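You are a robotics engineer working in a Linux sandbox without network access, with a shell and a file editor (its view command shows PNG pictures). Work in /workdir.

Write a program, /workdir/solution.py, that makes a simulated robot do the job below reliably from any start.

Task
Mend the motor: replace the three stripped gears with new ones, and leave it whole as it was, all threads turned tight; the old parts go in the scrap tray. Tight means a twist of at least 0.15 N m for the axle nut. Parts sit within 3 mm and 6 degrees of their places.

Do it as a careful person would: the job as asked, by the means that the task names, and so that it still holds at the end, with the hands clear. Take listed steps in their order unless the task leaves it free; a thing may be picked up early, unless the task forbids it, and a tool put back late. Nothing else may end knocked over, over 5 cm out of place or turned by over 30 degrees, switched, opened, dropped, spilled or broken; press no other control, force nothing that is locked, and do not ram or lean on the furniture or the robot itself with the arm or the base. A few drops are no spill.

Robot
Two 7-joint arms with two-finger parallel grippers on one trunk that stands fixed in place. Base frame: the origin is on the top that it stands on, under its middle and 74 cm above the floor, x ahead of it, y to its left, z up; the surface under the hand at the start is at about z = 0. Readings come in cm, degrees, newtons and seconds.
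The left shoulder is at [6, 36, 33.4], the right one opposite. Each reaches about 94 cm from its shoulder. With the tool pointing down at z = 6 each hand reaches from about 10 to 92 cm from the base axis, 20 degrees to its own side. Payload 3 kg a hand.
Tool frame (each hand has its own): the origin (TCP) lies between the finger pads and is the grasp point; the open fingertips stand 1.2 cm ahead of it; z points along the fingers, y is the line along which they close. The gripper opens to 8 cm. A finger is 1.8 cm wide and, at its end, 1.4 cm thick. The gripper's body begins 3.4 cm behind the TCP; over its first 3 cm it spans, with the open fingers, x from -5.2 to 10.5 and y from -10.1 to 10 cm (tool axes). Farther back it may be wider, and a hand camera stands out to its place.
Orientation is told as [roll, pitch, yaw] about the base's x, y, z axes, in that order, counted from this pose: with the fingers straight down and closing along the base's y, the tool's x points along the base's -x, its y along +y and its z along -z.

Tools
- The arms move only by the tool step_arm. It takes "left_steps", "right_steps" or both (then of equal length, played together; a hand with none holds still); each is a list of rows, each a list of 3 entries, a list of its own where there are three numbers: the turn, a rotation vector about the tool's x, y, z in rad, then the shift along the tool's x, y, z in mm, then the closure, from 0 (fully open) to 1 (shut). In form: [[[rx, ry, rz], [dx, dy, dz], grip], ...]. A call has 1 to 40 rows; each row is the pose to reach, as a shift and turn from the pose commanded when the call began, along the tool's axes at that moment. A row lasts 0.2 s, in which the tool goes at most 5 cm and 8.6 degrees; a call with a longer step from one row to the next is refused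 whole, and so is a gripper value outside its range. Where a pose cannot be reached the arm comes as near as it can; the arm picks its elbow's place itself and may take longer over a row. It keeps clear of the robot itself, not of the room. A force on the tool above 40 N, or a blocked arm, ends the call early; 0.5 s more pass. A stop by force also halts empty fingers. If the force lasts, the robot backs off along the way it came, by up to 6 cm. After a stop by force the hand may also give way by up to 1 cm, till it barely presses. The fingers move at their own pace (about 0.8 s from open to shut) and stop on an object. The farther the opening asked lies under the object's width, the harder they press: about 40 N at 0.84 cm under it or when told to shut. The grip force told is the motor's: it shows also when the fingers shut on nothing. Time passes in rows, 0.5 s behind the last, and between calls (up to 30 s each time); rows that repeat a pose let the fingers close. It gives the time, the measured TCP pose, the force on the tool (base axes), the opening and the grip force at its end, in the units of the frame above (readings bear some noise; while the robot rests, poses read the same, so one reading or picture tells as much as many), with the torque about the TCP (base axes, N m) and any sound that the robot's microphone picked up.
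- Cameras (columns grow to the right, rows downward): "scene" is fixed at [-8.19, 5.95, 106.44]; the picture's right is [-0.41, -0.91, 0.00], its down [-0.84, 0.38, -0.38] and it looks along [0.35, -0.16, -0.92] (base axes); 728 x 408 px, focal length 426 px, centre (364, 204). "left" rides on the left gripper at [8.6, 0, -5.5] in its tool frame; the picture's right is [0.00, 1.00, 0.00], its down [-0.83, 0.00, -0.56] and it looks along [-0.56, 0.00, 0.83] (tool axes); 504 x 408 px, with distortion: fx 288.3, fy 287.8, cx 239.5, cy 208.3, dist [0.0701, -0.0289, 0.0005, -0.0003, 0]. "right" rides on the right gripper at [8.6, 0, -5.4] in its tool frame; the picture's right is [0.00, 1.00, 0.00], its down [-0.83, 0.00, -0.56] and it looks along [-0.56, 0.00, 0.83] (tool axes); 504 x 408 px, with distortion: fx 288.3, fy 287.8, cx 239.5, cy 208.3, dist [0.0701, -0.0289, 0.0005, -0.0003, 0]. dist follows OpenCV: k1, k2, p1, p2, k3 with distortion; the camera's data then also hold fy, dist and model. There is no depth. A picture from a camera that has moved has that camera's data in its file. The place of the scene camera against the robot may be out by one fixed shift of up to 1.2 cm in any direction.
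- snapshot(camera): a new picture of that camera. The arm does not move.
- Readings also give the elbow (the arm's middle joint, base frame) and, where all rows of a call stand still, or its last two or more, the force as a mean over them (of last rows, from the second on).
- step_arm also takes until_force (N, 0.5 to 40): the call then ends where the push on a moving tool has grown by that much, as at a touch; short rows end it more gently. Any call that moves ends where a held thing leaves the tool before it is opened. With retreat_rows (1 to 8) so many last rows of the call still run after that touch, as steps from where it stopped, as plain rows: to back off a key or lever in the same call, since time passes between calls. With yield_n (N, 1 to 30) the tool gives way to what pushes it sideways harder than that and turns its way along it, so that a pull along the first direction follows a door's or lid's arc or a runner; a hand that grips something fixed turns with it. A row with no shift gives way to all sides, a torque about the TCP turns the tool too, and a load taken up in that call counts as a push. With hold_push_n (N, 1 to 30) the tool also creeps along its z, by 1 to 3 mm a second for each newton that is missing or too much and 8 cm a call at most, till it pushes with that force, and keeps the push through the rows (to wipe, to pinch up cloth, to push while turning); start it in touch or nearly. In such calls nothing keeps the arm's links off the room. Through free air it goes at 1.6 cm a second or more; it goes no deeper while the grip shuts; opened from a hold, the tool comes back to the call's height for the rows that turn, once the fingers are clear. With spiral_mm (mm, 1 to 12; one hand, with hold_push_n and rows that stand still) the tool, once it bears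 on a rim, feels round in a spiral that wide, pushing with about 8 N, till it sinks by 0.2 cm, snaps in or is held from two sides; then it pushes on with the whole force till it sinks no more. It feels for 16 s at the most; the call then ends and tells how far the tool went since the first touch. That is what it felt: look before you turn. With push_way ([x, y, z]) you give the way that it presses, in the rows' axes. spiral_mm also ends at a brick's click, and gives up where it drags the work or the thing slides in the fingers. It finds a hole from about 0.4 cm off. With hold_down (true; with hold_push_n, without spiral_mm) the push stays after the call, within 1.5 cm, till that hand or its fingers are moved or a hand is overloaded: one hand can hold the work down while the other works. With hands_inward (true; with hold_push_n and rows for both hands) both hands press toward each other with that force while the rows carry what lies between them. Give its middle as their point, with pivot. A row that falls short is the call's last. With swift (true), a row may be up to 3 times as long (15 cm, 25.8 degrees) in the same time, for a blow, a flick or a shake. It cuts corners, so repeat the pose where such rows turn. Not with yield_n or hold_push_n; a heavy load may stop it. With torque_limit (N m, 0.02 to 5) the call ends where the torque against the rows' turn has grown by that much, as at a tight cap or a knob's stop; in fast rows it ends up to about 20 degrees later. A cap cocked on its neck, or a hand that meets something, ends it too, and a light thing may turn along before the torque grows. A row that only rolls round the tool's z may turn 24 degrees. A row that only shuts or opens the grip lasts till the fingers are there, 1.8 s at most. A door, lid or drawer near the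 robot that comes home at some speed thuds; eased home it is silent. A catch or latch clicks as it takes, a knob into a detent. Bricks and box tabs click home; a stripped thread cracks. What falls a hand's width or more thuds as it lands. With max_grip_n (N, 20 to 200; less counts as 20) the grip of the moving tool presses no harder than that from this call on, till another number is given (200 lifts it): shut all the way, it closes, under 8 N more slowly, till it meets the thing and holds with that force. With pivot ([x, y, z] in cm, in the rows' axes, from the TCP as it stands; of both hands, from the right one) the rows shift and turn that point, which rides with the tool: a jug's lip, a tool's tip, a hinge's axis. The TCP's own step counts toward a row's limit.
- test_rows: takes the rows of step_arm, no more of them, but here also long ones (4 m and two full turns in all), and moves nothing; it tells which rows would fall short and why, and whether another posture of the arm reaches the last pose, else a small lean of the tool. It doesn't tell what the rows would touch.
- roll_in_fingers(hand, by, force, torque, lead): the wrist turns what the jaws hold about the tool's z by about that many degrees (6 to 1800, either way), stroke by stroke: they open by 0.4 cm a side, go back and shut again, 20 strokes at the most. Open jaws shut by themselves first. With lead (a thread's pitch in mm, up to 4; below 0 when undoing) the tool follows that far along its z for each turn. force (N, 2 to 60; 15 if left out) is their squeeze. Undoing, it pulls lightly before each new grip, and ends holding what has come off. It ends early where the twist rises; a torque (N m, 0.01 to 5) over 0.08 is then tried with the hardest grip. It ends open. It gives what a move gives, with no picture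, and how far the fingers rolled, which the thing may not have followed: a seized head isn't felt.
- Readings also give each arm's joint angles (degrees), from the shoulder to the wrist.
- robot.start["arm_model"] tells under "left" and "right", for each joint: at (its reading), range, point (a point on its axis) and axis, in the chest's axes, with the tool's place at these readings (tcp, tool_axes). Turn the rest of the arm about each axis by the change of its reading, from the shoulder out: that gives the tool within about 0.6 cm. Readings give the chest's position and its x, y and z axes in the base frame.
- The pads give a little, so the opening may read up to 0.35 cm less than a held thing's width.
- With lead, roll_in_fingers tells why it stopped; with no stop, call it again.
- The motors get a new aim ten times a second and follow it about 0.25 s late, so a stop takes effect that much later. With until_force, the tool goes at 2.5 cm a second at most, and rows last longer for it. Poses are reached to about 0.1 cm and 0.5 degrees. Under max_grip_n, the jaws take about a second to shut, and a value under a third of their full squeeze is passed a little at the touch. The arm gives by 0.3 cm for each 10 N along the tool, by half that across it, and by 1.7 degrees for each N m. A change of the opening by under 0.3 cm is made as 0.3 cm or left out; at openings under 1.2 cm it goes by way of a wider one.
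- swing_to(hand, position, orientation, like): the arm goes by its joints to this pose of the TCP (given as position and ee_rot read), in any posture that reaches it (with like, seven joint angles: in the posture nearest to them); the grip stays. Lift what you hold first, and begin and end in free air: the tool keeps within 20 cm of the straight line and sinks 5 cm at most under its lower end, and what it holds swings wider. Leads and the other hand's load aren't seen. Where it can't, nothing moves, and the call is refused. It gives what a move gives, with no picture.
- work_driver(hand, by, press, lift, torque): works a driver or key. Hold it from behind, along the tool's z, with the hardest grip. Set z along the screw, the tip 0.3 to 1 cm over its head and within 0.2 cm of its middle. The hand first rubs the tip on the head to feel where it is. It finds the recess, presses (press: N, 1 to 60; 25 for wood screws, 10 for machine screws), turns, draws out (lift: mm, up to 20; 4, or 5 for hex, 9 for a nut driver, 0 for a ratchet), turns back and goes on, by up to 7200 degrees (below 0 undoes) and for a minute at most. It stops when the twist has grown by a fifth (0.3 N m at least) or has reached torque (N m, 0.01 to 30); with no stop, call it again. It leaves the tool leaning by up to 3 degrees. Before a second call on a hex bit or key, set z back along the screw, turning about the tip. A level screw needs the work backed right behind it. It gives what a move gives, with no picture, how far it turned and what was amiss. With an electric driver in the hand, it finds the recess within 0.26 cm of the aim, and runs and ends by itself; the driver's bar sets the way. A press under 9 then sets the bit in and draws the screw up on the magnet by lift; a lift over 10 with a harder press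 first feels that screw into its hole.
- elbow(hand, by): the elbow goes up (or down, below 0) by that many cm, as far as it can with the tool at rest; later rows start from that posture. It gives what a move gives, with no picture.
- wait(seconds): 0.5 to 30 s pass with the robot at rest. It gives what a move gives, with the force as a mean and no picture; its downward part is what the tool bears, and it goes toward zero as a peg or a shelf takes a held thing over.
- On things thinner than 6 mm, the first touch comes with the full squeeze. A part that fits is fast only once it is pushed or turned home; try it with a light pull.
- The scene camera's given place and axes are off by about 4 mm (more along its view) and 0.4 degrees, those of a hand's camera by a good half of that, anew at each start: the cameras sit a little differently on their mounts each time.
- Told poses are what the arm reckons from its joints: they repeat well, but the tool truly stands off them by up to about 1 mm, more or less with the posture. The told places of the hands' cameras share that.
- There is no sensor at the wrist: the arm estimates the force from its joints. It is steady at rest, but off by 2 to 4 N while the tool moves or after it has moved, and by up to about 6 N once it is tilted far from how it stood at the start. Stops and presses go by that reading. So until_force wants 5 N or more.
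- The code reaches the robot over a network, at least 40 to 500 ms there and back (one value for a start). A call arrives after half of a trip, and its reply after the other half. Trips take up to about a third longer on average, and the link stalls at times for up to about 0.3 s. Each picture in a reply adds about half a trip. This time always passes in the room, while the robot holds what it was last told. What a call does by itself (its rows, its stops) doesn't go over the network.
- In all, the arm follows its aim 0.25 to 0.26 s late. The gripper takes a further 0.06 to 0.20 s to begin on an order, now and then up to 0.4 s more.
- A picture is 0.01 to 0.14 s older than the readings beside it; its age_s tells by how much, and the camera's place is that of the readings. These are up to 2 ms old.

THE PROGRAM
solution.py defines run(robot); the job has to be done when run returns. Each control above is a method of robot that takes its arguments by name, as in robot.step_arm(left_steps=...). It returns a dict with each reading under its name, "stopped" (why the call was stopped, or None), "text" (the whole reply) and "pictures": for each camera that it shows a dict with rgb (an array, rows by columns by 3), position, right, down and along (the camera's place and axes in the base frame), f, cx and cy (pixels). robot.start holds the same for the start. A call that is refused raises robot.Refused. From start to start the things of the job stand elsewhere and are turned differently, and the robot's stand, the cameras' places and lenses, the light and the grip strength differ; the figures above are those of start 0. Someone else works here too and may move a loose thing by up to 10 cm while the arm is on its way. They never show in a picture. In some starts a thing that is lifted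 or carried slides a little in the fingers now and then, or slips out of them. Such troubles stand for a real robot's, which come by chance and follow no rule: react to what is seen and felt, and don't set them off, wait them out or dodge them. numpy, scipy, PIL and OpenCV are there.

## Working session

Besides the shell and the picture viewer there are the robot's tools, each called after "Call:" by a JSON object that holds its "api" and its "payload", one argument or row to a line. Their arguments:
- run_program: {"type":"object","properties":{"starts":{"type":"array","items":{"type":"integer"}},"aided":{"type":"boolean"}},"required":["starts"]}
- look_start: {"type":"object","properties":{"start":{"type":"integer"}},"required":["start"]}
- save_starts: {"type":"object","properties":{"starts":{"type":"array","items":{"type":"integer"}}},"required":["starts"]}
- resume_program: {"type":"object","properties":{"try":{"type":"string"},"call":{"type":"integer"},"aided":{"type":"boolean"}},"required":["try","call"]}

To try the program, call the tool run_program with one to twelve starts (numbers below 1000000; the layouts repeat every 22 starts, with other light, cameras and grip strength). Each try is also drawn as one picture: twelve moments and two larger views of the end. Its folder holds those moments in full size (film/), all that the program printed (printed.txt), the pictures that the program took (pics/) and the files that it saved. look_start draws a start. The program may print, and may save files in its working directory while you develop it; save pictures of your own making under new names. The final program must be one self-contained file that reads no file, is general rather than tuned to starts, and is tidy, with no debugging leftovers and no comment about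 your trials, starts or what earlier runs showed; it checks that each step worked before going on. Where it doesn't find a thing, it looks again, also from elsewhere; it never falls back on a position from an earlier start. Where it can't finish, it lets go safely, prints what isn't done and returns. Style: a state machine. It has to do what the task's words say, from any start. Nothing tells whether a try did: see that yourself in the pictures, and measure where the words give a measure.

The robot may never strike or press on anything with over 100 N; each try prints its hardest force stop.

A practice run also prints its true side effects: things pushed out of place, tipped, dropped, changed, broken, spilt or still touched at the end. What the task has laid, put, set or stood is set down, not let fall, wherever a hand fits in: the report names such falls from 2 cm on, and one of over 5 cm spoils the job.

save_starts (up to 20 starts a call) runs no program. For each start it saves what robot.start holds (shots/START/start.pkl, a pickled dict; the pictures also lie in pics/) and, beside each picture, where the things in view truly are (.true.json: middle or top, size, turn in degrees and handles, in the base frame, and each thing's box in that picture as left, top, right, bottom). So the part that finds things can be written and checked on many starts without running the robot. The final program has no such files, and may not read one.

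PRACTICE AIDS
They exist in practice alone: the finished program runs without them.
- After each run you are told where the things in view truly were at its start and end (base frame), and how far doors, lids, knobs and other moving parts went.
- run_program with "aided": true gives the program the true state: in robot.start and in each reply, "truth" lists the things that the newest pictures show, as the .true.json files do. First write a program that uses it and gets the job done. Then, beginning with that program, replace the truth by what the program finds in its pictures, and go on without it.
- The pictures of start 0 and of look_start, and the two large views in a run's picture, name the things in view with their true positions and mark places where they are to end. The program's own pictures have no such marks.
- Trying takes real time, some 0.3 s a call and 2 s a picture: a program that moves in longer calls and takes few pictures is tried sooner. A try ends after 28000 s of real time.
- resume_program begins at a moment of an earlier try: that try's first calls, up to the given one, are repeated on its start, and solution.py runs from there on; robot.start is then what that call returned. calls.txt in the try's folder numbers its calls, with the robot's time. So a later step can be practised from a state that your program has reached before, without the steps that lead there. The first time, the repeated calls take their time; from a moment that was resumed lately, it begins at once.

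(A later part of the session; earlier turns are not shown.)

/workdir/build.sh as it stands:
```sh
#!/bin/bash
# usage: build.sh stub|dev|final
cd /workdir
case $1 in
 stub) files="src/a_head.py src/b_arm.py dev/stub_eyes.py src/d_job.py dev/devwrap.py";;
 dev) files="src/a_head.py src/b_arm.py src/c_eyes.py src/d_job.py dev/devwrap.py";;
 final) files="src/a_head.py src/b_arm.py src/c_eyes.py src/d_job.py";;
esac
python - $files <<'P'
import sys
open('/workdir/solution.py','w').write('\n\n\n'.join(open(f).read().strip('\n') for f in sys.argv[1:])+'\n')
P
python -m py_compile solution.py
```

```bash
cd /workdir && cat src/d_job.py
```

```text
# ---------------------------------------------------------------- the job

CRUISE = AXLE_TOP + 3.3      # height of the TCP that clears the axle with a small part in hand
LOOKOUT = 34.0               # height of the TCP for a wide view
TOOTH = 360 / GEAR_TEETH
PERIODS = {NUT: 60, SPACER: 360, SHELL: 360, PLATE: 120, OLD_GEAR: TOOTH, NEW_GEAR: TOOTH}


@dataclass(eq=False)
class Part:
    kind: Kind
    pin: int = None             # which of the three pins a gear belongs on
    home: np.ndarray = None     # its pose in the motor
    pose: np.ndarray = None     # where it was last known to be
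    in_motor: bool = True


def grip_pose(kind, pose, yaw, lean):
    """The hand's pose on an upright part."""
    height = kind.grip_height + (0 if kind.lean else 0.25 * np.sin(np.radians(lean)))
    return pose_at(pose[:2] + (0.12 * heading(yaw) if kind.lean else 0), pose[2] + height, yaw, lean)


class Job:
    """A state machine: each state is a method that returns the next one."""

    def __init__(self, robot):
        self.robot = robot
        self.arms = {name: Arm(robot, name) for name in SIDES}
        self.arm = self.arms['left']
        self.nut, self.spacer, self.shell, self.plate = (Part(k) for k in (NUT, SPACER, SHELL, PLATE))
        self.old = [Part(OLD_GEAR, pin) for pin in range(3)]
        self.new = [Part(NEW_GEAR, pin, in_motor=False) for pin in range(3)]
        covers = [self.nut, self.spacer, self.shell, self.plate]
        self.parts = covers + self.old + self.new
        self.moves = ([(part, self.set_aside) for part in covers] + [(part, self.scrap) for part in self.old]
                      + [(part, self.fit) for part in self.new + covers[::-1]])
        self.axle = self.leaflet = self.tray = self.held = None
        self.setbacks = 0

    def run(self):
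        state = self.survey
        while state:
            print('STATE', state.__name__, self.moves[0][0].kind.name if self.moves else '')
            try:
                state = state()
            except Setback as setback:
                print(f'{state.__name__}: {setback}')
                self.setbacks += 1
                if self.setbacks > 4: return
                if isinstance(setback, Slipped): self.held = None
                state = self.recover

    @property
    def part(self):
        return self.moves[0][0]

    def look(self):
        return View(self.robot, self.arm)

    # ------------------------------------------------ getting about

    def obstacles(self, but=None):
        things = [post([2, 0], 6, 12), post([-1, 0], 3, 90), *[post(xy, 9, 45) for xy in SHOULDERS.values()],
                  lambda points: points[..., 2] + 1]
        if self.leaflet is not None:
            things.append(leaflet_wedge(self.leaflet))
        if self.tray is not None:
            things.append(tray_walls(self.tray))
        if self.axle is not None:
            things += [post(self.axle, 7, 11.2 if self.shell.in_motor else SUN_TOP), post(self.axle, 1.7, AXLE_TOP)]
        return things + [post(part.pose, part.kind.radius, part.pose[2] + part.kind.height) for part in self.parts
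                         if part is not but and part.pose is not None and not part.in_motor]

    def outline(self, opening=None):
        """Points on the hand and on what it holds."""
        points = hand_points(self.arm.width if opening is None else opening)
        if self.held is None:
            return points
        rim = np.c_[self.part.kind.radius * heading(np.arange(0, 360, 30)), np.zeros(12)]
        return np.vstack([points, carried(self.held, rim)])

    def routes(self, goal):
        """Clear ways to a pose, the best first: up, across by one corner at most, and down."""
        start, points = self.arm.pose, self.outline()
        obstacles = self.obstacles(but=self.part if self.moves else None)
        wanted = min(2.0, clearance(obstacles, points, [start, goal]) - 0.1)
        middle = (start + goal) / 2
        across = heading(bearing(goal - start) + 90) * min(1.0, distance(start, goal) / 30)
        found = []
        for height in max(start[2], goal[2]) + np.array([0, 3, 6, 9, 12, 16, 20, 26]):
            for aside in (0, 4, -4, 8, -8, 13, -13):
                corner = at_height(middle + np.r_[aside * across, 0, 0, 0, 0], height)
                path = [at_height(start, height), corner, at_height(goal, height), goal]
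                line = line_through([start, *path], step=1.5, turn=8)
                if clearance(obstacles, points, line) >= wanted:
                    found.append((height + 0.3 * abs(aside) + 3 * cramp(self.arm, line), path))
        return [path for _, path in sorted(found, key=lambda route: route[0])]

    def travel(self, choices, step=3.5):
        """Goes to the first of the (pose, pose beyond) pairs that can be reached; returns the latter."""
        for pose, beyond in choices:
            for path in self.routes(pose)[:3]:
                if self.arm.can_follow([*path, beyond]):
                    self.arm.move(*path, step=step)
                    return beyond
        raise Setback('no way leads there')

    def look_from(self, xy, yaw, z=LOOKOUT):
        poses = [pose_at(xy, z, turned) for turned in self.arm.yaws(np.array(xy), yaw)]
        self.travel([(pose, pose) for pose in poses])
        return self.look()

    def ranked(self, poses, points, above):
        """The poses with enough room for the hand, the most comfortable first."""
        obstacles = self.obstacles(but=self.part)
        costs = []
        for pose in poses:
            line = [raised(pose, by) for by in np.linspace(0, above, 4)]
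            room = clearance(obstacles, points, line)
            twist = abs(pose[5] - bearing(pose[:2] - self.arm.shoulder) + 45 * self.arm.side)
            if room > 0.3:
                costs.append((4 * max(0, 2.5 - room) + 2 * cramp(self.arm, line) + twist / 120 + abs(pose[4]) / 8, pose))
        return [pose for _, pose in sorted(costs, key=lambda entry: entry[0])]

    def motor_grips(self, part):
        """The hand's poses on a part that sits in the motor, the best first."""
        kind, home = part.kind, part.home
        if part.pin is not None:
            wishes = [bearing(home[:2] - self.axle) + off for off in (0, 10, -10, 20, -20)]
        elif kind is PLATE:
            wishes = sorted(wrap(home[5] + 60 + np.array([0, 120, 240])), key=abs)
        else:
            wishes = -self.arm.side * np.array([120, 150, 180, 90])
        return [grip_pose(kind, home, yaw, kind.lean) for wish in wishes for yaw in self.arm.yaws(home, wish)]

    def bench_grips(self, part, leans):
        kind, pose = part.kind, part.pose
        if kind is PLATE:
            yaws = self.arm.yaws(pose, pose[5] + 60, 120)
        elif kind is SHELL:
            yaws = self.arm.yaws(pose, pose[5] + self.motor_grips(part)[0][5] - part.home[5], 360)
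        else:
            yaws = self.arm.yaws(pose, pose[5], 60 if kind is NUT else 15)
        poses = [grip_pose(kind, pose, yaw, lean) for lean in leans for yaw in yaws]
        return self.ranked(poses, hand_points(kind.width + 1.4), above=6)

    # ------------------------------------------------ states

    def survey(self):
        self.arms['right'].rest()
        self.arm.move(at_height(self.arm.pose, LOOKOUT + 4))
        self.arm.move(pose_at([36, 0], LOOKOUT + 4, -60), pose_at([24, 0], LOOKOUT, -180))
        view = self.look()
        self.axle = find_parts(view, SHELL)[0][:2]
        self.tray = find_tray(view)
        for part, pose in zip(self.new, sorted(find_parts(view, NEW_GEAR), key=lambda p: distance(p, self.axle))):
            part.pose = pose
        if distance(self.axle, SHOULDERS['left']) < 31:
            self.arm.move(pose_at([40, 10], LOOKOUT + 4, 0))
            self.arm.rest()
            self.arm = self.arms['right']
            self.arm.move(pose_at([40, -20], LOOKOUT + 8, 0), pose_at([36, 0], LOOKOUT + 4, 0))
        side = self.arm.side
        self.leaflet = find_leaflet(self.look_from(self.axle + [9, 0], 0))
        self.room = bench_room(self.look_from(self.axle + [32, 36 * side], 0), self.axle)
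        view = self.look_from(self.axle, -120 * side, CRUISE + 1)
        self.shell.home = measure(view, SHELL, pose_at(self.axle, SHELL.seat))
        self.axle = self.shell.home[:2]
        for part in (self.nut, self.spacer):
            part.home = pose_at(self.axle, part.kind.seat)
        return self.next_move

    def next_move(self):
        if not self.moves:
            return self.finish
        if self.part.in_motor:
            return self.reach_into_motor
        return self.reach_for_loose_part

    def inspect_gearing(self):
        view = self.look_from(self.axle + [2, 0], 180, CRUISE + 1)
        self.plate.home = measure(view, PLATE, pose_at(self.axle, PLATE.seat))
        for old, new in zip(self.old, self.new):
            pin = self.axle + PIN_CIRCLE * heading(self.plate.home[5] + 120 * old.pin)
            old.home = new.home = pose_at(pin, OLD_GEAR.seat, measure(view, OLD_GEAR, pose_at(pin, OLD_GEAR.seat))[5])
        return self.next_move

    def reach_into_motor(self):
        part = self.part
        if part.home is None:
            return self.inspect_gearing
        self.arm.opening = part.kind.width + (0.9 if part.kind is PLATE else 1.2)
        self.grip = self.travel([(at_height(grip, CRUISE), grip) for grip in self.motor_grips(part)])
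        self.look()
        part.pose = part.home
        return self.grasp

    def reach_for_loose_part(self):
        part, kind = self.part, self.part.kind
        self.arm.opening = kind.width + 1.4
        if part.pose is None:
            return self.search
        grips = self.bench_grips(part, [kind.lean])[:10] + ([] if kind.lean else self.bench_grips(part, [15, 30])[:6])
        grip = self.travel([(raised(grip, 6), grip) for grip in grips])
        seen = measure(self.look(), kind, part.pose, reach=12)
        if seen is None:
            part.pose = None
            return self.search
        moved = distance(seen, part.pose) > 1.5 or abs(wrap(seen[5] - part.pose[5], PERIODS[kind])) > 8
        part.pose = seen
        if moved:
            print('MOVED', seen)
            return self.reach_for_loose_part
        self.grip = grip_pose(kind, seen, grip[5], grip[4])
        return self.grasp

    def search(self):
        for xy, yaw in (([24, self.axle[1]], 180), ([24, self.axle[1]], 0), (self.axle + [32, 36 * self.arm.side], 0), (self.axle + [12, -20], 180), (self.axle + [25, 20], 180)):
            view = self.look_from(xy, yaw)
            known = [p.pose for p in self.parts if p.kind is self.part.kind and p is not self.part and p.pose is not None]
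            for pose in find_parts(view, self.part.kind):
                if all(distance(pose, k) > 1.5 for k in known):
                    print('FOUND', pose)
                    self.part.pose = pose
                    self.part.in_motor = False
                    return self.reach_for_loose_part
        raise Setback('not found')

    def grasp(self):
        arm, part = self.arm, self.part
        arm.move(raised(self.grip, 2.2), step=1.5)
        if arm.feel_to(self.grip, step=0.3) and arm.pose[2] > self.grip[2] + 0.25:
            raise Setback('the fingers met something')
        if part.kind is NUT and part.in_motor:
            return self.unscrew
        arm.set_opening(0)
        if abs(arm.width - part.kind.width) > 0.3:
            raise Setback('the fingers did not close on the part')
        return self.lift

    def unscrew(self):
        for _ in range(6):
            if 'come off' in self.arm.roll(-1080):
                self.part.pose = pose_at(self.axle, self.arm.pose[2] - NUT.grip_height)
                return self.lift
        raise Setback('the nut does not come off')

    def lift(self):
        arm, part = self.arm, self.part
        self.held = np.linalg.inv(frame(arm.pose)) @ frame(part.pose)
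        clear = AXLE_TOP + 1.5 - part.pose[2] if part.in_motor else 5
        part.in_motor = False
        arm.move(raised(arm.pose, 2.5), step=0.5)
        arm.move(raised(arm.pose, max(clear - 2.5, 0.5)), step=1.5)
        self.measure_held()
        if self.moves[0][1] == self.fit and abs(arm.pose[4] - part.kind.lean) > 5:
            return self.set_aside
        return self.moves[0][1]

    def measure_held(self):
        hand = frame(self.arm.pose)
        guess = pose_of(hand @ self.held)
        seen = measure(self.look(), self.part.kind, guess)
        if seen is None:
            raise Setback('the part is not seen in the fingers')
        self.held = np.linalg.inv(hand) @ frame(seen)

    def hand_for(self, pose, yaw_near):
        """The hand's pose that puts the held part at a pose."""
        return pose_of(frame(pose) @ np.linalg.inv(self.held), yaw_near)

    def hand_with_yaw(self, xy, z, yaw, period=None):
        """The hand's pose, at or near a yaw, that holds the part level at a place."""
        part_yaw = yaw + pose_of(self.held)[5]
        return self.hand_for(pose_at(xy, z, part_yaw), yaw)

    def put_down(self, pose):
        self.arm.move(raised(pose, 1.0), step=1.5)
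        for _ in range(3):
            self.arm.feel_to(raised(pose, -0.5), step=0.12, force=6)
            if self.arm.pose[2] < pose[2] + 0.3:
                break
        else:
            raise Setback('something lies in the way')
        self.let_go()

    def let_go(self, rise=6.0):
        arm, part = self.arm, self.part
        part.pose = pose_of(frame(arm.pose) @ self.held)
        self.held = None
        arm.set_opening(part.kind.width + (0.9 if part.kind is PLATE else 1.2))
        arm.move(raised(arm.pose, rise), step=1.5)

    def set_aside(self):
        arm, part, kind = self.arm, self.part, self.part.kind
        grid = np.stack(np.meshgrid(np.arange(30, 66, 2.0), self.axle[1] + np.arange(-60, 61, 2.0)), -1).reshape(-1, 2)
        room = self.room(grid) - kind.radius
        for other in self.parts:
            if other is not part and other.pose is not None and not other.in_motor:
                room = np.minimum(room, distance(grid, other.pose) - other.kind.radius - kind.radius)
        reach = distance(grid, arm.shoulder)
        cost = distance(grid, self.axle) + 4 * np.maximum(0, 7 - room) + 3 * np.maximum(0, 36 - reach) + np.maximum(0, reach - 55)
        choices = []
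        for spot in [grid[i] for i in np.argsort(cost) if room[i] > 2][:40:2]:
            poses = [self.hand_with_yaw(spot, 0, yaw) for yaw in arm.yaws(spot, 0, 15)]
            choices += [(raised(pose, 6), pose) for pose in self.ranked(poses, self.outline(kind.width + 1.4), 6)[:1]
                        if clearance([leaflet_wedge(self.leaflet)], self.outline(), pose) > 4]
        self.put_down(self.travel(choices, step=2.5))
        self.look()
        if self.moves[0][1] == self.set_aside:
            self.moves.pop(0)
        return self.next_move

    def scrap(self):
        arm = self.arm
        for attempt in range(3):
            choices = []
            spots = [self.tray[:2] + a * heading(self.tray[5]) + b * heading(self.tray[5] + 90)
                     for a in np.linspace(-6.6, 6.6, 7) for b in (-3.1, 0, 3.1)]
            spots = [s for s in spots if all(distance(s, o.pose) > 4.6 for o in self.old if o is not self.part and o.pose is not None)]
            poses = []
            for spot in sorted(spots, key=lambda s: -distance(s, arm.shoulder))[:5]:
                for yaw in arm.yaws(spot, 0, 15):
                    for lean in (0, 12, 24):
                        part_pose = pose_at(spot, TRAY_FLOOR + OLD_GEAR.radius * np.sin(np.radians(lean)), yaw, lean)
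                        turn = frame(pose_at([0, 0], 0, pose_of(self.held)[5]))
                        poses.append(pose_of(frame(part_pose) @ turn @ np.linalg.inv(self.held), yaw))
            poses = self.ranked(poses, hand_points(5.4), 6)
            pose = self.travel([(raised(pose, 7), pose) for pose in poses[:20]])
            tray = find_tray(self.look())
            if tray is None or distance(tray, self.tray) < 0.8:
                break
            print('TRAY MOVED', tray)
            self.tray = tray
        self.put_down(pose)
        self.look()
        self.moves.pop(0)
        return self.next_move

    def fit(self):
        arm, part, kind = self.arm, self.part, self.part.kind
        hover = AXLE_TOP + 1.5 - kind.seat
        if kind is SHELL:
            hover += 0.3
        def target(yaw):
            if kind in (NUT, SPACER):
                return self.hand_with_yaw(part.home, kind.seat, yaw)
            natural = yaw + pose_of(self.held)[5]
            return self.hand_for(pose_at(part.home, kind.seat, natural + wrap(part.home[5] - natural, PERIODS[kind])), yaw)
        goals = [target(grip[5]) for grip in self.motor_grips(part)]
        goal = self.travel([(raised(goal, hover), goal) for goal in goals], step=2.5)
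        self.measure_held()
        goal = target(goal[5])
        entry = raised(goal, kind.entry - kind.seat)
        arm.move(raised(entry, 1.2), step=1.5)
        arm.move(raised(entry, 0.4), step=0.4)
        if kind is NUT:
            goal = raised(entry, -0.6)
        arm.feel_to(raised(entry, -0.6), step=0.1)
        if arm.pose[2] > entry[2] - 0.35:
            print('SPIRAL')
            arm.step([arm.pose] * 3, hold_push_n=8, spiral_mm=4)
        if kind is NUT:
            return self.screw_on
        arm.feel_to(pose_at(arm.pose, goal[2] - 0.1, goal[5], goal[4]), step=0.2)
        print('FIT short by', arm.pose[2] - goal[2])
        if arm.pose[2] - goal[2] > 0.3 and kind is not NEW_GEAR:
            raise Setback('it does not go home')
        self.let_go(rise=CRUISE - arm.pose[2])
        seen = measure(self.look(), kind, part.home)
        if seen is not None and seen[2] > kind.seat + 0.25:
            print('NOT SEATED', seen)
        part.in_motor = True
        self.moves.pop(0)
        return self.next_move

    def screw_on(self):
        self.held = None
        for _ in range(6):
            if 'twist' in self.arm.roll(1080, torque=0.3):
                break
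        self.arm.move(at_height(self.arm.pose, CRUISE), step=1.5)
        self.look()
        self.nut.in_motor = True
        self.moves.pop(0)
        return self.next_move

    def recover(self):
        arm = self.arm
        self.look()
        if self.held is not None:
            arm.move(at_height(arm.pose, max(arm.pose[2], 26 if self.part.kind is SHELL else CRUISE)), step=1.5)
            return self.moves[0][1]
        arm.set_opening(5.4)
        arm.move(at_height(arm.pose, max(arm.pose[2], CRUISE)), step=1.5)
        if self.moves and not self.part.in_motor:
            return self.search
        return self.next_move

    def finish(self):
        self.look_from(self.axle + [9, 0], 180)
        return None


def run(robot):
    Job(robot).run()
```

```bash
cd /workdir && cat dev/stub_eyes.py dev/devwrap.py dev/mock.py
```

```text
class View:
    def __init__(self, robot, arm):
        r = robot.snapshot(camera=arm.name); self.truth = r['truth']; self.hand = arm.pose.copy()
    def things(self, name): return [t for t in self.truth if t['name'] == name]
NAMES = {'axle nut': 'axle nut', 'spacer': 'axle spacer', 'hub shell': 'hub shell', 'retaining plate': 'retaining plate', 'stripped gear': 'stripped gear', 'new gear': 'planet gear'}
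def true_poses(view, kind):
    out = []
    for t in view.things(NAMES[kind.name]):
        c = np.array(t['centre'], float); yaw = t['yaw']
        if kind is PLATE: c[:2] -= 0.92 * heading(yaw - 90); yaw -= 90
        out.append(np.array([c[0], c[1], c[2] - kind.height / 2, t['tilt'] if t['tilt'] > 8 else 0, 0, yaw]))
    return out
def find_parts(view, kind): return true_poses(view, kind)
def measure(view, kind, guess, reach=2.0):
    c = [p for p in true_poses(view, kind) if np.linalg.norm(p[:3] - guess[:3]) < reach]
    return min(c, key=lambda p: np.linalg.norm(p[:3] - guess[:3])) if c else None
def find_tray(view):
    for t in view.things('scrap tray'): return pose_at(t['centre'], 0, t['yaw'])
def find_leaflet(view):
    for t in view.things('hub motor leaflet'): return pose_at(np.array(t['centre'][:2]) - 9.65 * heading(t['yaw'] + 90), 0, t['yaw'] + 90)
def bench_room(view, motor):
    def room(xy):
        d = xy[..., 1] - motor[1]
        return np.min([abs(d) - 22, 72 - xy[..., 0], xy[..., 0] - 33, np.hypot(np.maximum(np.where(d > 0, 42 - d, d + 41), 0), np.maximum(xy[..., 0] - np.where(d > 0, 45, 51), 0)), 60 - abs(d)], 0)
    return room


# ---- development wrapper
import pickle as _pk, time as _tm, sys as _sys, traceback as _tb
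class _Log:
    def __init__(self, robot):
        self._r = robot; self.start = robot.start; self.Refused = robot.Refused; self.last = dict(robot.start); self.n = 0; self.k = 0
    def __getattr__(self, name):
        f = getattr(self._r, name)
        def call(**kw):
            r = f(**kw); self.n += 1
            if name == 'test_rows':
                t = r['text']
                if 'every row' not in t: print('   test:', t[:150].replace('\n', ' '))
                return r
            self.last.update(r)
            if name == 'snapshot':
                cam = kw['camera']; p = dict(r['pictures'][cam]); p['truth'] = r.get('truth'); p['cam'] = cam
                if cam != 'scene':
                    p['tcp'] = self.last[cam + '_position']; p['ee'] = self.last[cam + '_ee_rot']; p['width'] = self.last[cam + '_grip_width']; p['squeeze'] = self.last[cam + '_grip_force']
                fr = _sys._getframe(1); names = []
                while fr is not None:
                    names.append(fr.f_code.co_name); job = fr.f_locals.get('self') if fr.f_code.co_name == 'run' and 'self' in fr.f_locals else None
                    if job is not None: break
                    fr = fr.f_back
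                p['state'] = names[-2] if len(names) > 1 else ''
                p['part'] = job.moves[0][0].kind.name if job is not None and job.moves else ''
                tag = f"s{self.k:03d}_{p['state']}_{p['part'].split(' ')[0]}"; self.k += 1
                rgb = p.pop('rgb'); _pk.dump(p, open(tag + '.pkl', 'wb')); cv2.imwrite(tag + '.png', rgb[..., ::-1])
                print('   pic', tag, f'(call {self.n})')
                return r
            hand = kw.get('hand') or ('left' if 'left_steps' in kw else 'right' if 'right_steps' in kw else None)
            msg = ' '.join(str(r[hand + '_' + k]).replace(' ', '') for k in ('position', 'ee_rot', 'force', 'grip_width', 'joint angles')) if hand else ''
            std = ('t:', 'chest', 'taken', 'head pan', 'stopped') + tuple(h + k for h in ('left', 'right') for k in ('_position', '_ee_rot', '_force:', '_mean', '_torque', '_grip_', '_joint', '_elbow', ' joints allow'))
            extra = [l for l in r['text'].split('\n') if not l.startswith(std)]
            stop = (r['stopped'] or '').replace('the force on the tool changed by as much as was asked', 'touch').split('; the commanded')[0]
            print('  #', self.n, r.get('t'), name if name != 'step_arm' else '', {k: v for k, v in kw.items() if 'steps' not in k and k not in ('hand', 'like', 'position', 'orientation')} or '', msg, 'STOP ' + stop if stop else '', extra or '')
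            return r
        return call
_run = run
def run(robot):
    np.set_printoptions(precision=2, suppress=True, linewidth=200)
    t = _tm.time(); out = _sys.stdout; _sys.stdout = open('log.txt', 'w', buffering=1)
    try: _run(_Log(robot))
    except Exception: _tb.print_exc(file=_sys.stdout)
    print('real seconds', round(_tm.time() - t))
    _sys.stdout.close(); _sys.stdout = out
    lines = [l[:140] for l in open('log.txt').read().split('\n') if l and not l.startswith(('  #', '   pic', '   test', 'STATE', '  .'))]
    print('\n'.join(lines[-8:]))
"""A perfect toy robot with the truth, for catching errors in the job's logic."""
import sys, os, numpy as np, pickle, json, glob
sys.path.insert(0,'/workdir'); os.makedirs('/tmp/mock',exist_ok=True); os.chdir('/tmp/mock')
import solution as S
from scipy.spatial.transform import Rotation as Rot
class Refused(Exception): pass
class Mock:
    Refused=Refused
    def __init__(s,m,tray,gears,leaf):
        s.pose={'left':np.array([50,0,38,0,0,0.]),'right':np.array([42,-46,36,0,0,0.])}; s.w={'left':8.,'right':8.}; s.held=None; s.t=0
        P=S.pose_at; c=np.array([15,m])
        s.things=[['axle nut',S.NUT,P(c,14.3,-90)],['axle spacer',S.SPACER,P(c,13,-90)],['hub shell',S.SHELL,P(c,5,-90)],['retaining plate',S.PLATE,P(c,9.6,-180)]]
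        s.things+=[['stripped gear',S.OLD_GEAR,P(c+3.375*S.heading(a),8.3,a)] for a in(180,60,-60)]+[['planet gear',S.NEW_GEAR,P(g,2.3,g[2])] for g in gears]
        s.fixed=[dict(name='scrap tray',centre=list(tray[:2])+[1.5],yaw=tray[2]),dict(name='hub motor leaflet',centre=list(leaf[:2])+[13],yaw=leaf[2])]
        s.start=s.reply()
    def reply(s,stopped=None):
        r=dict(stopped=stopped,text='',t=s.t)
        for h,p in s.pose.items():
            j7=S.SIDES[h]*(p[5]-S.bearing(p[:2]-S.SHOULDERS[h]))
            r.update({h+'_position':p[:3].round(2).tolist(),h+'_ee_rot':S.wrap(p[3:]).round(1).tolist(),h+'_force':[0,0,0],h+'_torque':[0,0,0],h+'_grip_width':s.w[h],h+'_grip_force':39 if s.held and s.held[2]==h else 0,h+'_joint angles':[0]*6+[round(j7)]})
        return r
    def close(s,h):
        H=S.frame(s.pose[h])
        t=min(s.things,key=lambda t:np.linalg.norm(t[2][:3]+[0,0,t[1].grip_height]-H[:3,3]))
        if np.linalg.norm(t[2][:3]+[0,0,t[1].grip_height]-H[:3,3])<0.8: s.held=(t,np.linalg.inv(H)@S.frame(t[2]),h); s.w[h]=t[1].width
        else: s.w[h]=0.
    def step_arm(s,until_force=None,**kw):
        h='left' if 'left_steps' in kw else 'right'; H=S.frame(s.pose[h]); rows=kw[h+'_steps']; assert 1<=len(rows)<=40
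        for r,d,g in rows:
            D=np.eye(4); D[:3,:3]=Rot.from_rotvec(np.array(r)*S.TOOL_AXES).as_matrix(); D[:3,3]=np.array(d)/10*S.TOOL_AXES
            new=S.pose_of(H@D,s.pose[h][5]); assert np.linalg.norm(new[:3]-s.pose[h][:3])<5 and np.linalg.norm(new[3:]-s.pose[h][3:])<8.7
            s.pose[h]=new; s.t+=0.2
            if g==1 and not s.held: s.close(h)
            if g<1:
                s.w[h]=round(8*(1-g),2)
                if s.held and s.held[2]==h: s.held[0][2][3:5]=0; s.held=None
            if s.held and s.held[2]==h:
                s.held[0][2]=S.pose_of(S.frame(new)@s.held[1])
                if until_force and s.held[0][2][2]<0.01: return s.reply('touch')
        return s.reply()
    def test_rows(s,**kw): return dict(text='every row is in reach')
    def swing_to(s,hand,position,orientation,like=None): s.pose[hand]=np.r_[position,orientation]; return s.reply()
    def wait(s,seconds): return s.reply()
    def elbow(s,hand,by): return s.reply()
    def roll_in_fingers(s,hand,by,**kw):
        if by<0: s.close(hand); s.pose[hand][2]+=1.5; return s.reply('it has come off its thread and is still held')
        s.held=None; s.things[0][2][2]=14.3; s.w[hand]=3.3; s.pose[hand][2]=15.8; return s.reply('the twist at the wrist rose to the torque asked for')
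    def snapshot(s,camera):
        T=list(s.fixed)
        for n,k,p in s.things:
            c=p[:3]+[0,0,k.height/2]; yaw=p[5]
            if k is S.PLATE: c[:2]+=0.92*S.heading(yaw); yaw+=90
            T.append(dict(name=n,centre=c.tolist(),yaw=yaw,tilt=0))
        return dict(truth=T,pictures={camera:dict(rgb=np.zeros((4,4,3),'u1'))},stopped=None,text='')
L={0:(-8,(23.6,16.8,-75),[(25.6,-20.7,-96),(24.8,-28.2,-65),(24,-35.6,-34)],(44,-8,-90)),
12:(2,(22.1,25.6,-116),[(25.3,-13.2,-115),(22.1,-20,-84),(18.9,-26.7,-53)],(45.1,2.6,-93)),
10:(12,(25,32.9,-92),[(20.5,-3.2,-80),(21.8,-10.6,-49),(23.2,-18,-18)],(43.3,12.2,-90))}
if __name__=='__main__':
  for k in map(int,sys.argv[1:]):
    m=Mock(*L[k]); S.run(m); os.replace('log.txt',f'log{k}.txt')
    for t in m.things: print(t[0],t[2].round(1))
```

```bash
cd /workdir && cat src/a_head.py && ./build.sh stub && ls shots/0 && cat start0/pics/000_scene.json | head -50
```

```text
"""Mend the hub motor: take it apart, scrap the stripped gears, fit new ones and close it again.

Lengths are in cm and angles in degrees. A pose is [x, y, z, roll, pitch, yaw] in the base frame.
The pose of a part is that of the middle of its underside. The hand's frame has its origin at the
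TCP and lies like the base frame when the fingers point straight down at yaw 0, so its camera
stands on its -x side and a positive pitch leans the hand away from the camera.
"""
from dataclasses import dataclass

import cv2
import numpy as np
from scipy import ndimage
from scipy.spatial.transform import Rotation


# ---------------------------------------------------------------- geometry

def pose_at(xy, z, yaw=0.0, pitch=0.0):
    return np.array([xy[0], xy[1], z, 0.0, pitch, yaw])


def raised(pose, by):
    return pose + [0, 0, by, 0, 0, 0]


def at_height(pose, z):
    return raised(pose, z - pose[2])


def wrap(angle, period=360.0):
    return (angle + period / 2) % period - period / 2


def heading(angle):
    angle = np.radians(angle)
    return np.stack([np.cos(angle), np.sin(angle)], -1)


def bearing(vector):
    return np.degrees(np.arctan2(vector[..., 1], vector[..., 0]))


def distance(a, b):
    """As seen from above."""
    return np.linalg.norm(np.asarray(a)[..., :2] - np.asarray(b)[..., :2], axis=-1)


def frame(pose):
    matrix = np.eye(4)
    matrix[:3, :3] = Rotation.from_euler('xyz', pose[3:], degrees=True).as_matrix()
    matrix[:3, 3] = pose[:3]
    return matrix


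def pose_of(matrix, yaw_near=0.0):
    pose = np.r_[matrix[:3, 3], Rotation.from_matrix(matrix[:3, :3]).as_euler('xyz', degrees=True)]
    pose[5] = yaw_near + wrap(pose[5] - yaw_near)
    return pose


def carried(matrix, points):
    return points @ matrix[:3, :3].T + matrix[:3, 3]


def local(pose, points):
    """Points seen from an upright thing: along its yaw, across it, and their height."""
    along = heading(pose[5])
    offset = points[..., :2] - pose[:2]
    return offset @ along, offset @ [-along[1], along[0]], points[..., 2]


def line_through(poses, step, turn):
    """Evenly spaced poses on the straight lines from the first pose to the last."""
    line = []
    for start, end in zip(poses, poses[1:]):
        change = end - start
        count = max(np.linalg.norm(change[:3]) / step, np.linalg.norm(change[3:]) / turn, 1)
        line += list(np.linspace(start, end, int(np.ceil(count)) + 1)[1:])
    return line


# ---------------------------------------------------------------- the motor's parts

@dataclass(frozen=True)
class Kind:
    name: str
    radius: float
    height: float
    seat: float         # height of its underside in the motor
    entry: float        # height of its underside where its bore meets the axle or pin
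    grip_height: float  # of the TCP over its underside
    width: float        # between the pads
    lean: float = 0.0   # pitch of the hand that keeps the gripper's body clear of the axle


AXLE_TOP = 15.9
PIN_TOP = 10.3
PIN_CIRCLE = 3.375
SUN_TOP = 9.5
SUN_TEETH, GEAR_TEETH, RING_TEETH = 18, 27, 72
THREAD_PITCH_MM = 1.75

NUT = Kind('axle nut', 1.25, 1.2, 14.3, AXLE_TOP, 1.55, 2.0)
SPACER = Kind('spacer', 1.1, 1.3, 13.0, AXLE_TOP, 1.35, 2.15)
SHELL = Kind('hub shell', 7.0, 8.0, 5.0, AXLE_TOP - 6.0, 7.9, 3.4)
PLATE = Kind('retaining plate', 4.3, 1.4, 9.6, AXLE_TOP, 1.93, 2.85, 40.0)
OLD_GEAR = Kind('stripped gear', 2.175, 1.2, 8.3, PIN_TOP, 1.4, 4.2)
NEW_GEAR = Kind('new gear', 2.175, 1.2, 8.3, PIN_TOP, 1.4, 4.2)

PEG_SEAT = 2.3
TRAY_SIZE, TRAY_RIM, TRAY_FLOOR = np.array([20.0, 13.0]), 3.0, 0.4
LEAFLET_WIDTH, LEAFLET_DEPTH, LEAFLET_HEIGHT, LEAFLET_SLOPE = 42.0, 19.3, 26.5, 1.9


class Setback(Exception):
    """A step did not work out; the job looks again and repeats it."""


class Slipped(Setback):
    """The part has left the fingers."""
pics
start.pkl
{"position": [-8.19, 5.95, 106.44], "right": [-0.4074, -0.9132, 0.0], "down": [-0.8432, 0.3762, -0.3841], "along": [0.3508, -0.1565, -0.9233], "f": 426.1, "cx": 364.0, "cy": 204.0, "age_s": 0.082}
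```

View /workdir/start0/pics/000_scene.png

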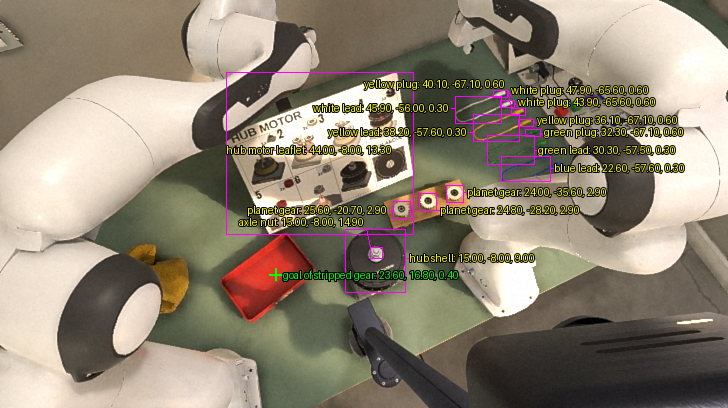

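Call:
{"api": "run_program", "payload": {
  "starts": [0,12,10],
  "aided": true
}}

```text
start 0: the program ran to its end; ended at 340 s after 302 calls; force stops 0; side effects: mot plate is still touched; picture: runs/021_start0/film.png
truly, at the start (base frame, cm): planet gear middle [25.6, -20.7, 2.9], turned -96.0 degrees; planet gear middle [24.8, -28.2, 2.9], turned -65.0 degrees; planet gear middle [24.0, -35.6, 2.9], turned -34.0 degrees; hub shell middle [15.0, -8.0, 9.0], turned -90.0 degrees; axle nut middle [15.0, -8.0, 14.9], turned -90.0 degrees; mot scrap top [23.6, 16.8, 0.4], turned -75.0 degrees; hub motor leaflet middle [44.0, -8.0, 13.3], turned -90.0 degrees; white lead middle [45.9, -56.0, 0.3]; yellow lead middle [38.2, -57.6, 0.3]; green lead middle [30.3, -57.5, 0.3]; white plug middle [43.9, -65.6, 0.6], turned 0.0 degrees; white plug middle [47.9, -65.6, 0.6], turned 0.0 degrees; yellow plug middle [40.1, -67.1, 0.6], turned 0.0 degrees; yellow plug middle [36.1, -67.1, 0.6], turned 0.0 degrees; green plug middle [32.3, -67.1, 0.6], turned 0.0 degrees; blue lead middle [22.6, -57.6, 0.3]
truly, at the end (base frame, cm): planet gear middle [25.6, -20.7, 2.9], turned -96.0 degrees; planet gear middle [24.8, -28.2, 2.9], turned -65.0 degrees; planet gear middle [24.0, -35.6, 2.9], turned -34.0 degrees; retaining plate middle [14.2, -8.0, 18.1], turned -90.0 degrees; hub shell middle [58.0, 37.9, 4.0], turned -15.0 degrees; axle nut middle [42.0, 26.0, 0.6], turned -30.0 degrees; stripped gear middle [11.6, -8.0, 8.9], turned 180.0 degrees; stripped gear middle [16.7, -10.9, 8.9], turned -60.0 degrees; stripped gear middle [16.7, -5.1, 8.9], turned 60.0 degrees; mot scrap top [23.6, 16.8, 0.4], turned -75.0 degrees; hub motor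 core middle [15.0, -8.0, 8.0], turned -90.0 degrees; gear board middle [24.8, -28.2, 1.5], turned -96.0 degrees; hub motor leaflet middle [44.3, -8.3, 13.3], turned -91.0 degrees; scrap tray middle [23.6, 16.8, 1.5], turned -75.0 degrees
set_aside: no way leads there
set_aside: no way leads there
set_aside: no way leads there
set_aside: no way leads there
set_aside: no way leads there
real seconds 562

start 12: the program ran to its end; ended at 316 s after 244 calls; force stops 0; side effects: mot plate is still touched; picture: runs/021_start12/film.png
truly, at the start (base frame, cm): planet gear middle [25.3, -13.2, 2.9], turned -115.0 degrees; planet gear middle [22.1, -20.0, 2.9], turned -84.0 degrees; planet gear middle [18.9, -26.7, 2.9], turned -53.0 degrees; hub shell middle [15.0, 2.0, 9.0], turned -90.0 degrees; axle nut middle [15.0, 2.0, 14.9], turned -90.0 degrees; mot scrap top [22.1, 25.6, 0.4], turned -116.0 degrees; hub motor leaflet middle [45.1, 2.6, 13.3], turned -93.0 degrees
truly, at the end (base frame, cm): planet gear middle [25.3, -13.2, 2.9], turned -115.0 degrees; retaining plate middle [14.2, 1.9, 18.1], turned -90.0 degrees; hub shell middle [58.1, 50.0, 4.0], turned 0.0 degrees; axle spacer middle [40.0, 36.0, 0.7], turned -15.0 degrees; stripped gear middle [11.6, 2.0, 8.9], turned 180.0 degrees; stripped gear middle [16.7, -0.9, 8.9], turned -60.0 degrees; stripped gear middle [16.7, 4.9, 8.9], turned 60.0 degrees; mot scrap top [22.1, 25.6, 0.4], turned -116.0 degrees; hub motor core middle [15.0, 2.0, 8.0], turned -90.0 degrees; gear board middle [22.1, -20.0, 1.5], turned -115.0 degrees; scrap tray middle [22.1, 25.6, 1.5], turned -116.0 degrees; hub motor leaflet middle [45.1, 2.6, 13.3], turned -93.0 degrees
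set_aside: no way leads there
set_aside: no way leads there
set_aside: no way leads there
set_aside: no way leads there
set_aside: no way leads there
real seconds 505

start 10: the program ran to its end; ended at 241 s after 190 calls; force stops 0; side effects: mot nut is still touched; picture: runs/021_start10/film.png
truly, at the start (base frame, cm): planet gear middle [20.5, -3.2, 2.9], turned -80.0 degrees; planet gear middle [21.8, -10.6, 2.9], turned -49.0 degrees; planet gear middle [23.2, -18.0, 2.9], turned -18.0 degrees; hub shell middle [15.0, 12.0, 9.0], turned -90.0 degrees; axle nut middle [15.0, 12.0, 14.9], turned -90.0 degrees; mot scrap top [25.0, 32.9, 0.4], turned -92.0 degrees; hub motor leaflet middle [43.3, 12.2, 13.3], turned -90.0 degrees; scrap tray middle [25.0, 32.9, 1.5], turned -92.0 degrees; yellow t-shirt middle [33.1, 64.1, 3.5], its own corners (two of the hem, then the upper outer ends) [[27.1, 61.7, 0.1], [32.2, 66.4, 0.1], [43.9, 63.1, 0.1], [35.5, 60.3, 0.1]], the middle of its top edge [34.7, 61.9, 7.6], 17% lying open
truly, at the end (base frame, cm): planet gear middle [20.5, -3.2, 2.9], turned -80.0 degrees; planet gear middle [21.8, -10.6, 2.9], turned -49.0 degrees; planet gear middle [23.2, -18.0, 2.9], turned -18.0 degrees; hub shell middle [15.0, 12.0, 9.0], turned -90.0 degrees; axle spacer middle [15.0, 12.0, 13.7], turned -90.0 degrees; axle nut middle [15.0, 12.0, 19.4], turned -79.0 degrees; mot scrap top [25.0, 32.9, 0.4], turned -92.0 degrees; hub motor core middle [15.0, 12.0, 8.0], turned -90.0 degrees; hub motor leaflet middle [43.3, 12.2, 13.3], turned -90.0 degrees; scrap tray middle [25.0, 32.9, 1.5], turned -92.0 degrees; gear board middle [21.8, -10.6, 1.5], turned -80.0 degrees
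set_aside: no way leads there
set_aside: no way leads there
set_aside: no way leads there
set_aside: no way leads there
set_aside: no way leads there
real seconds 454
```

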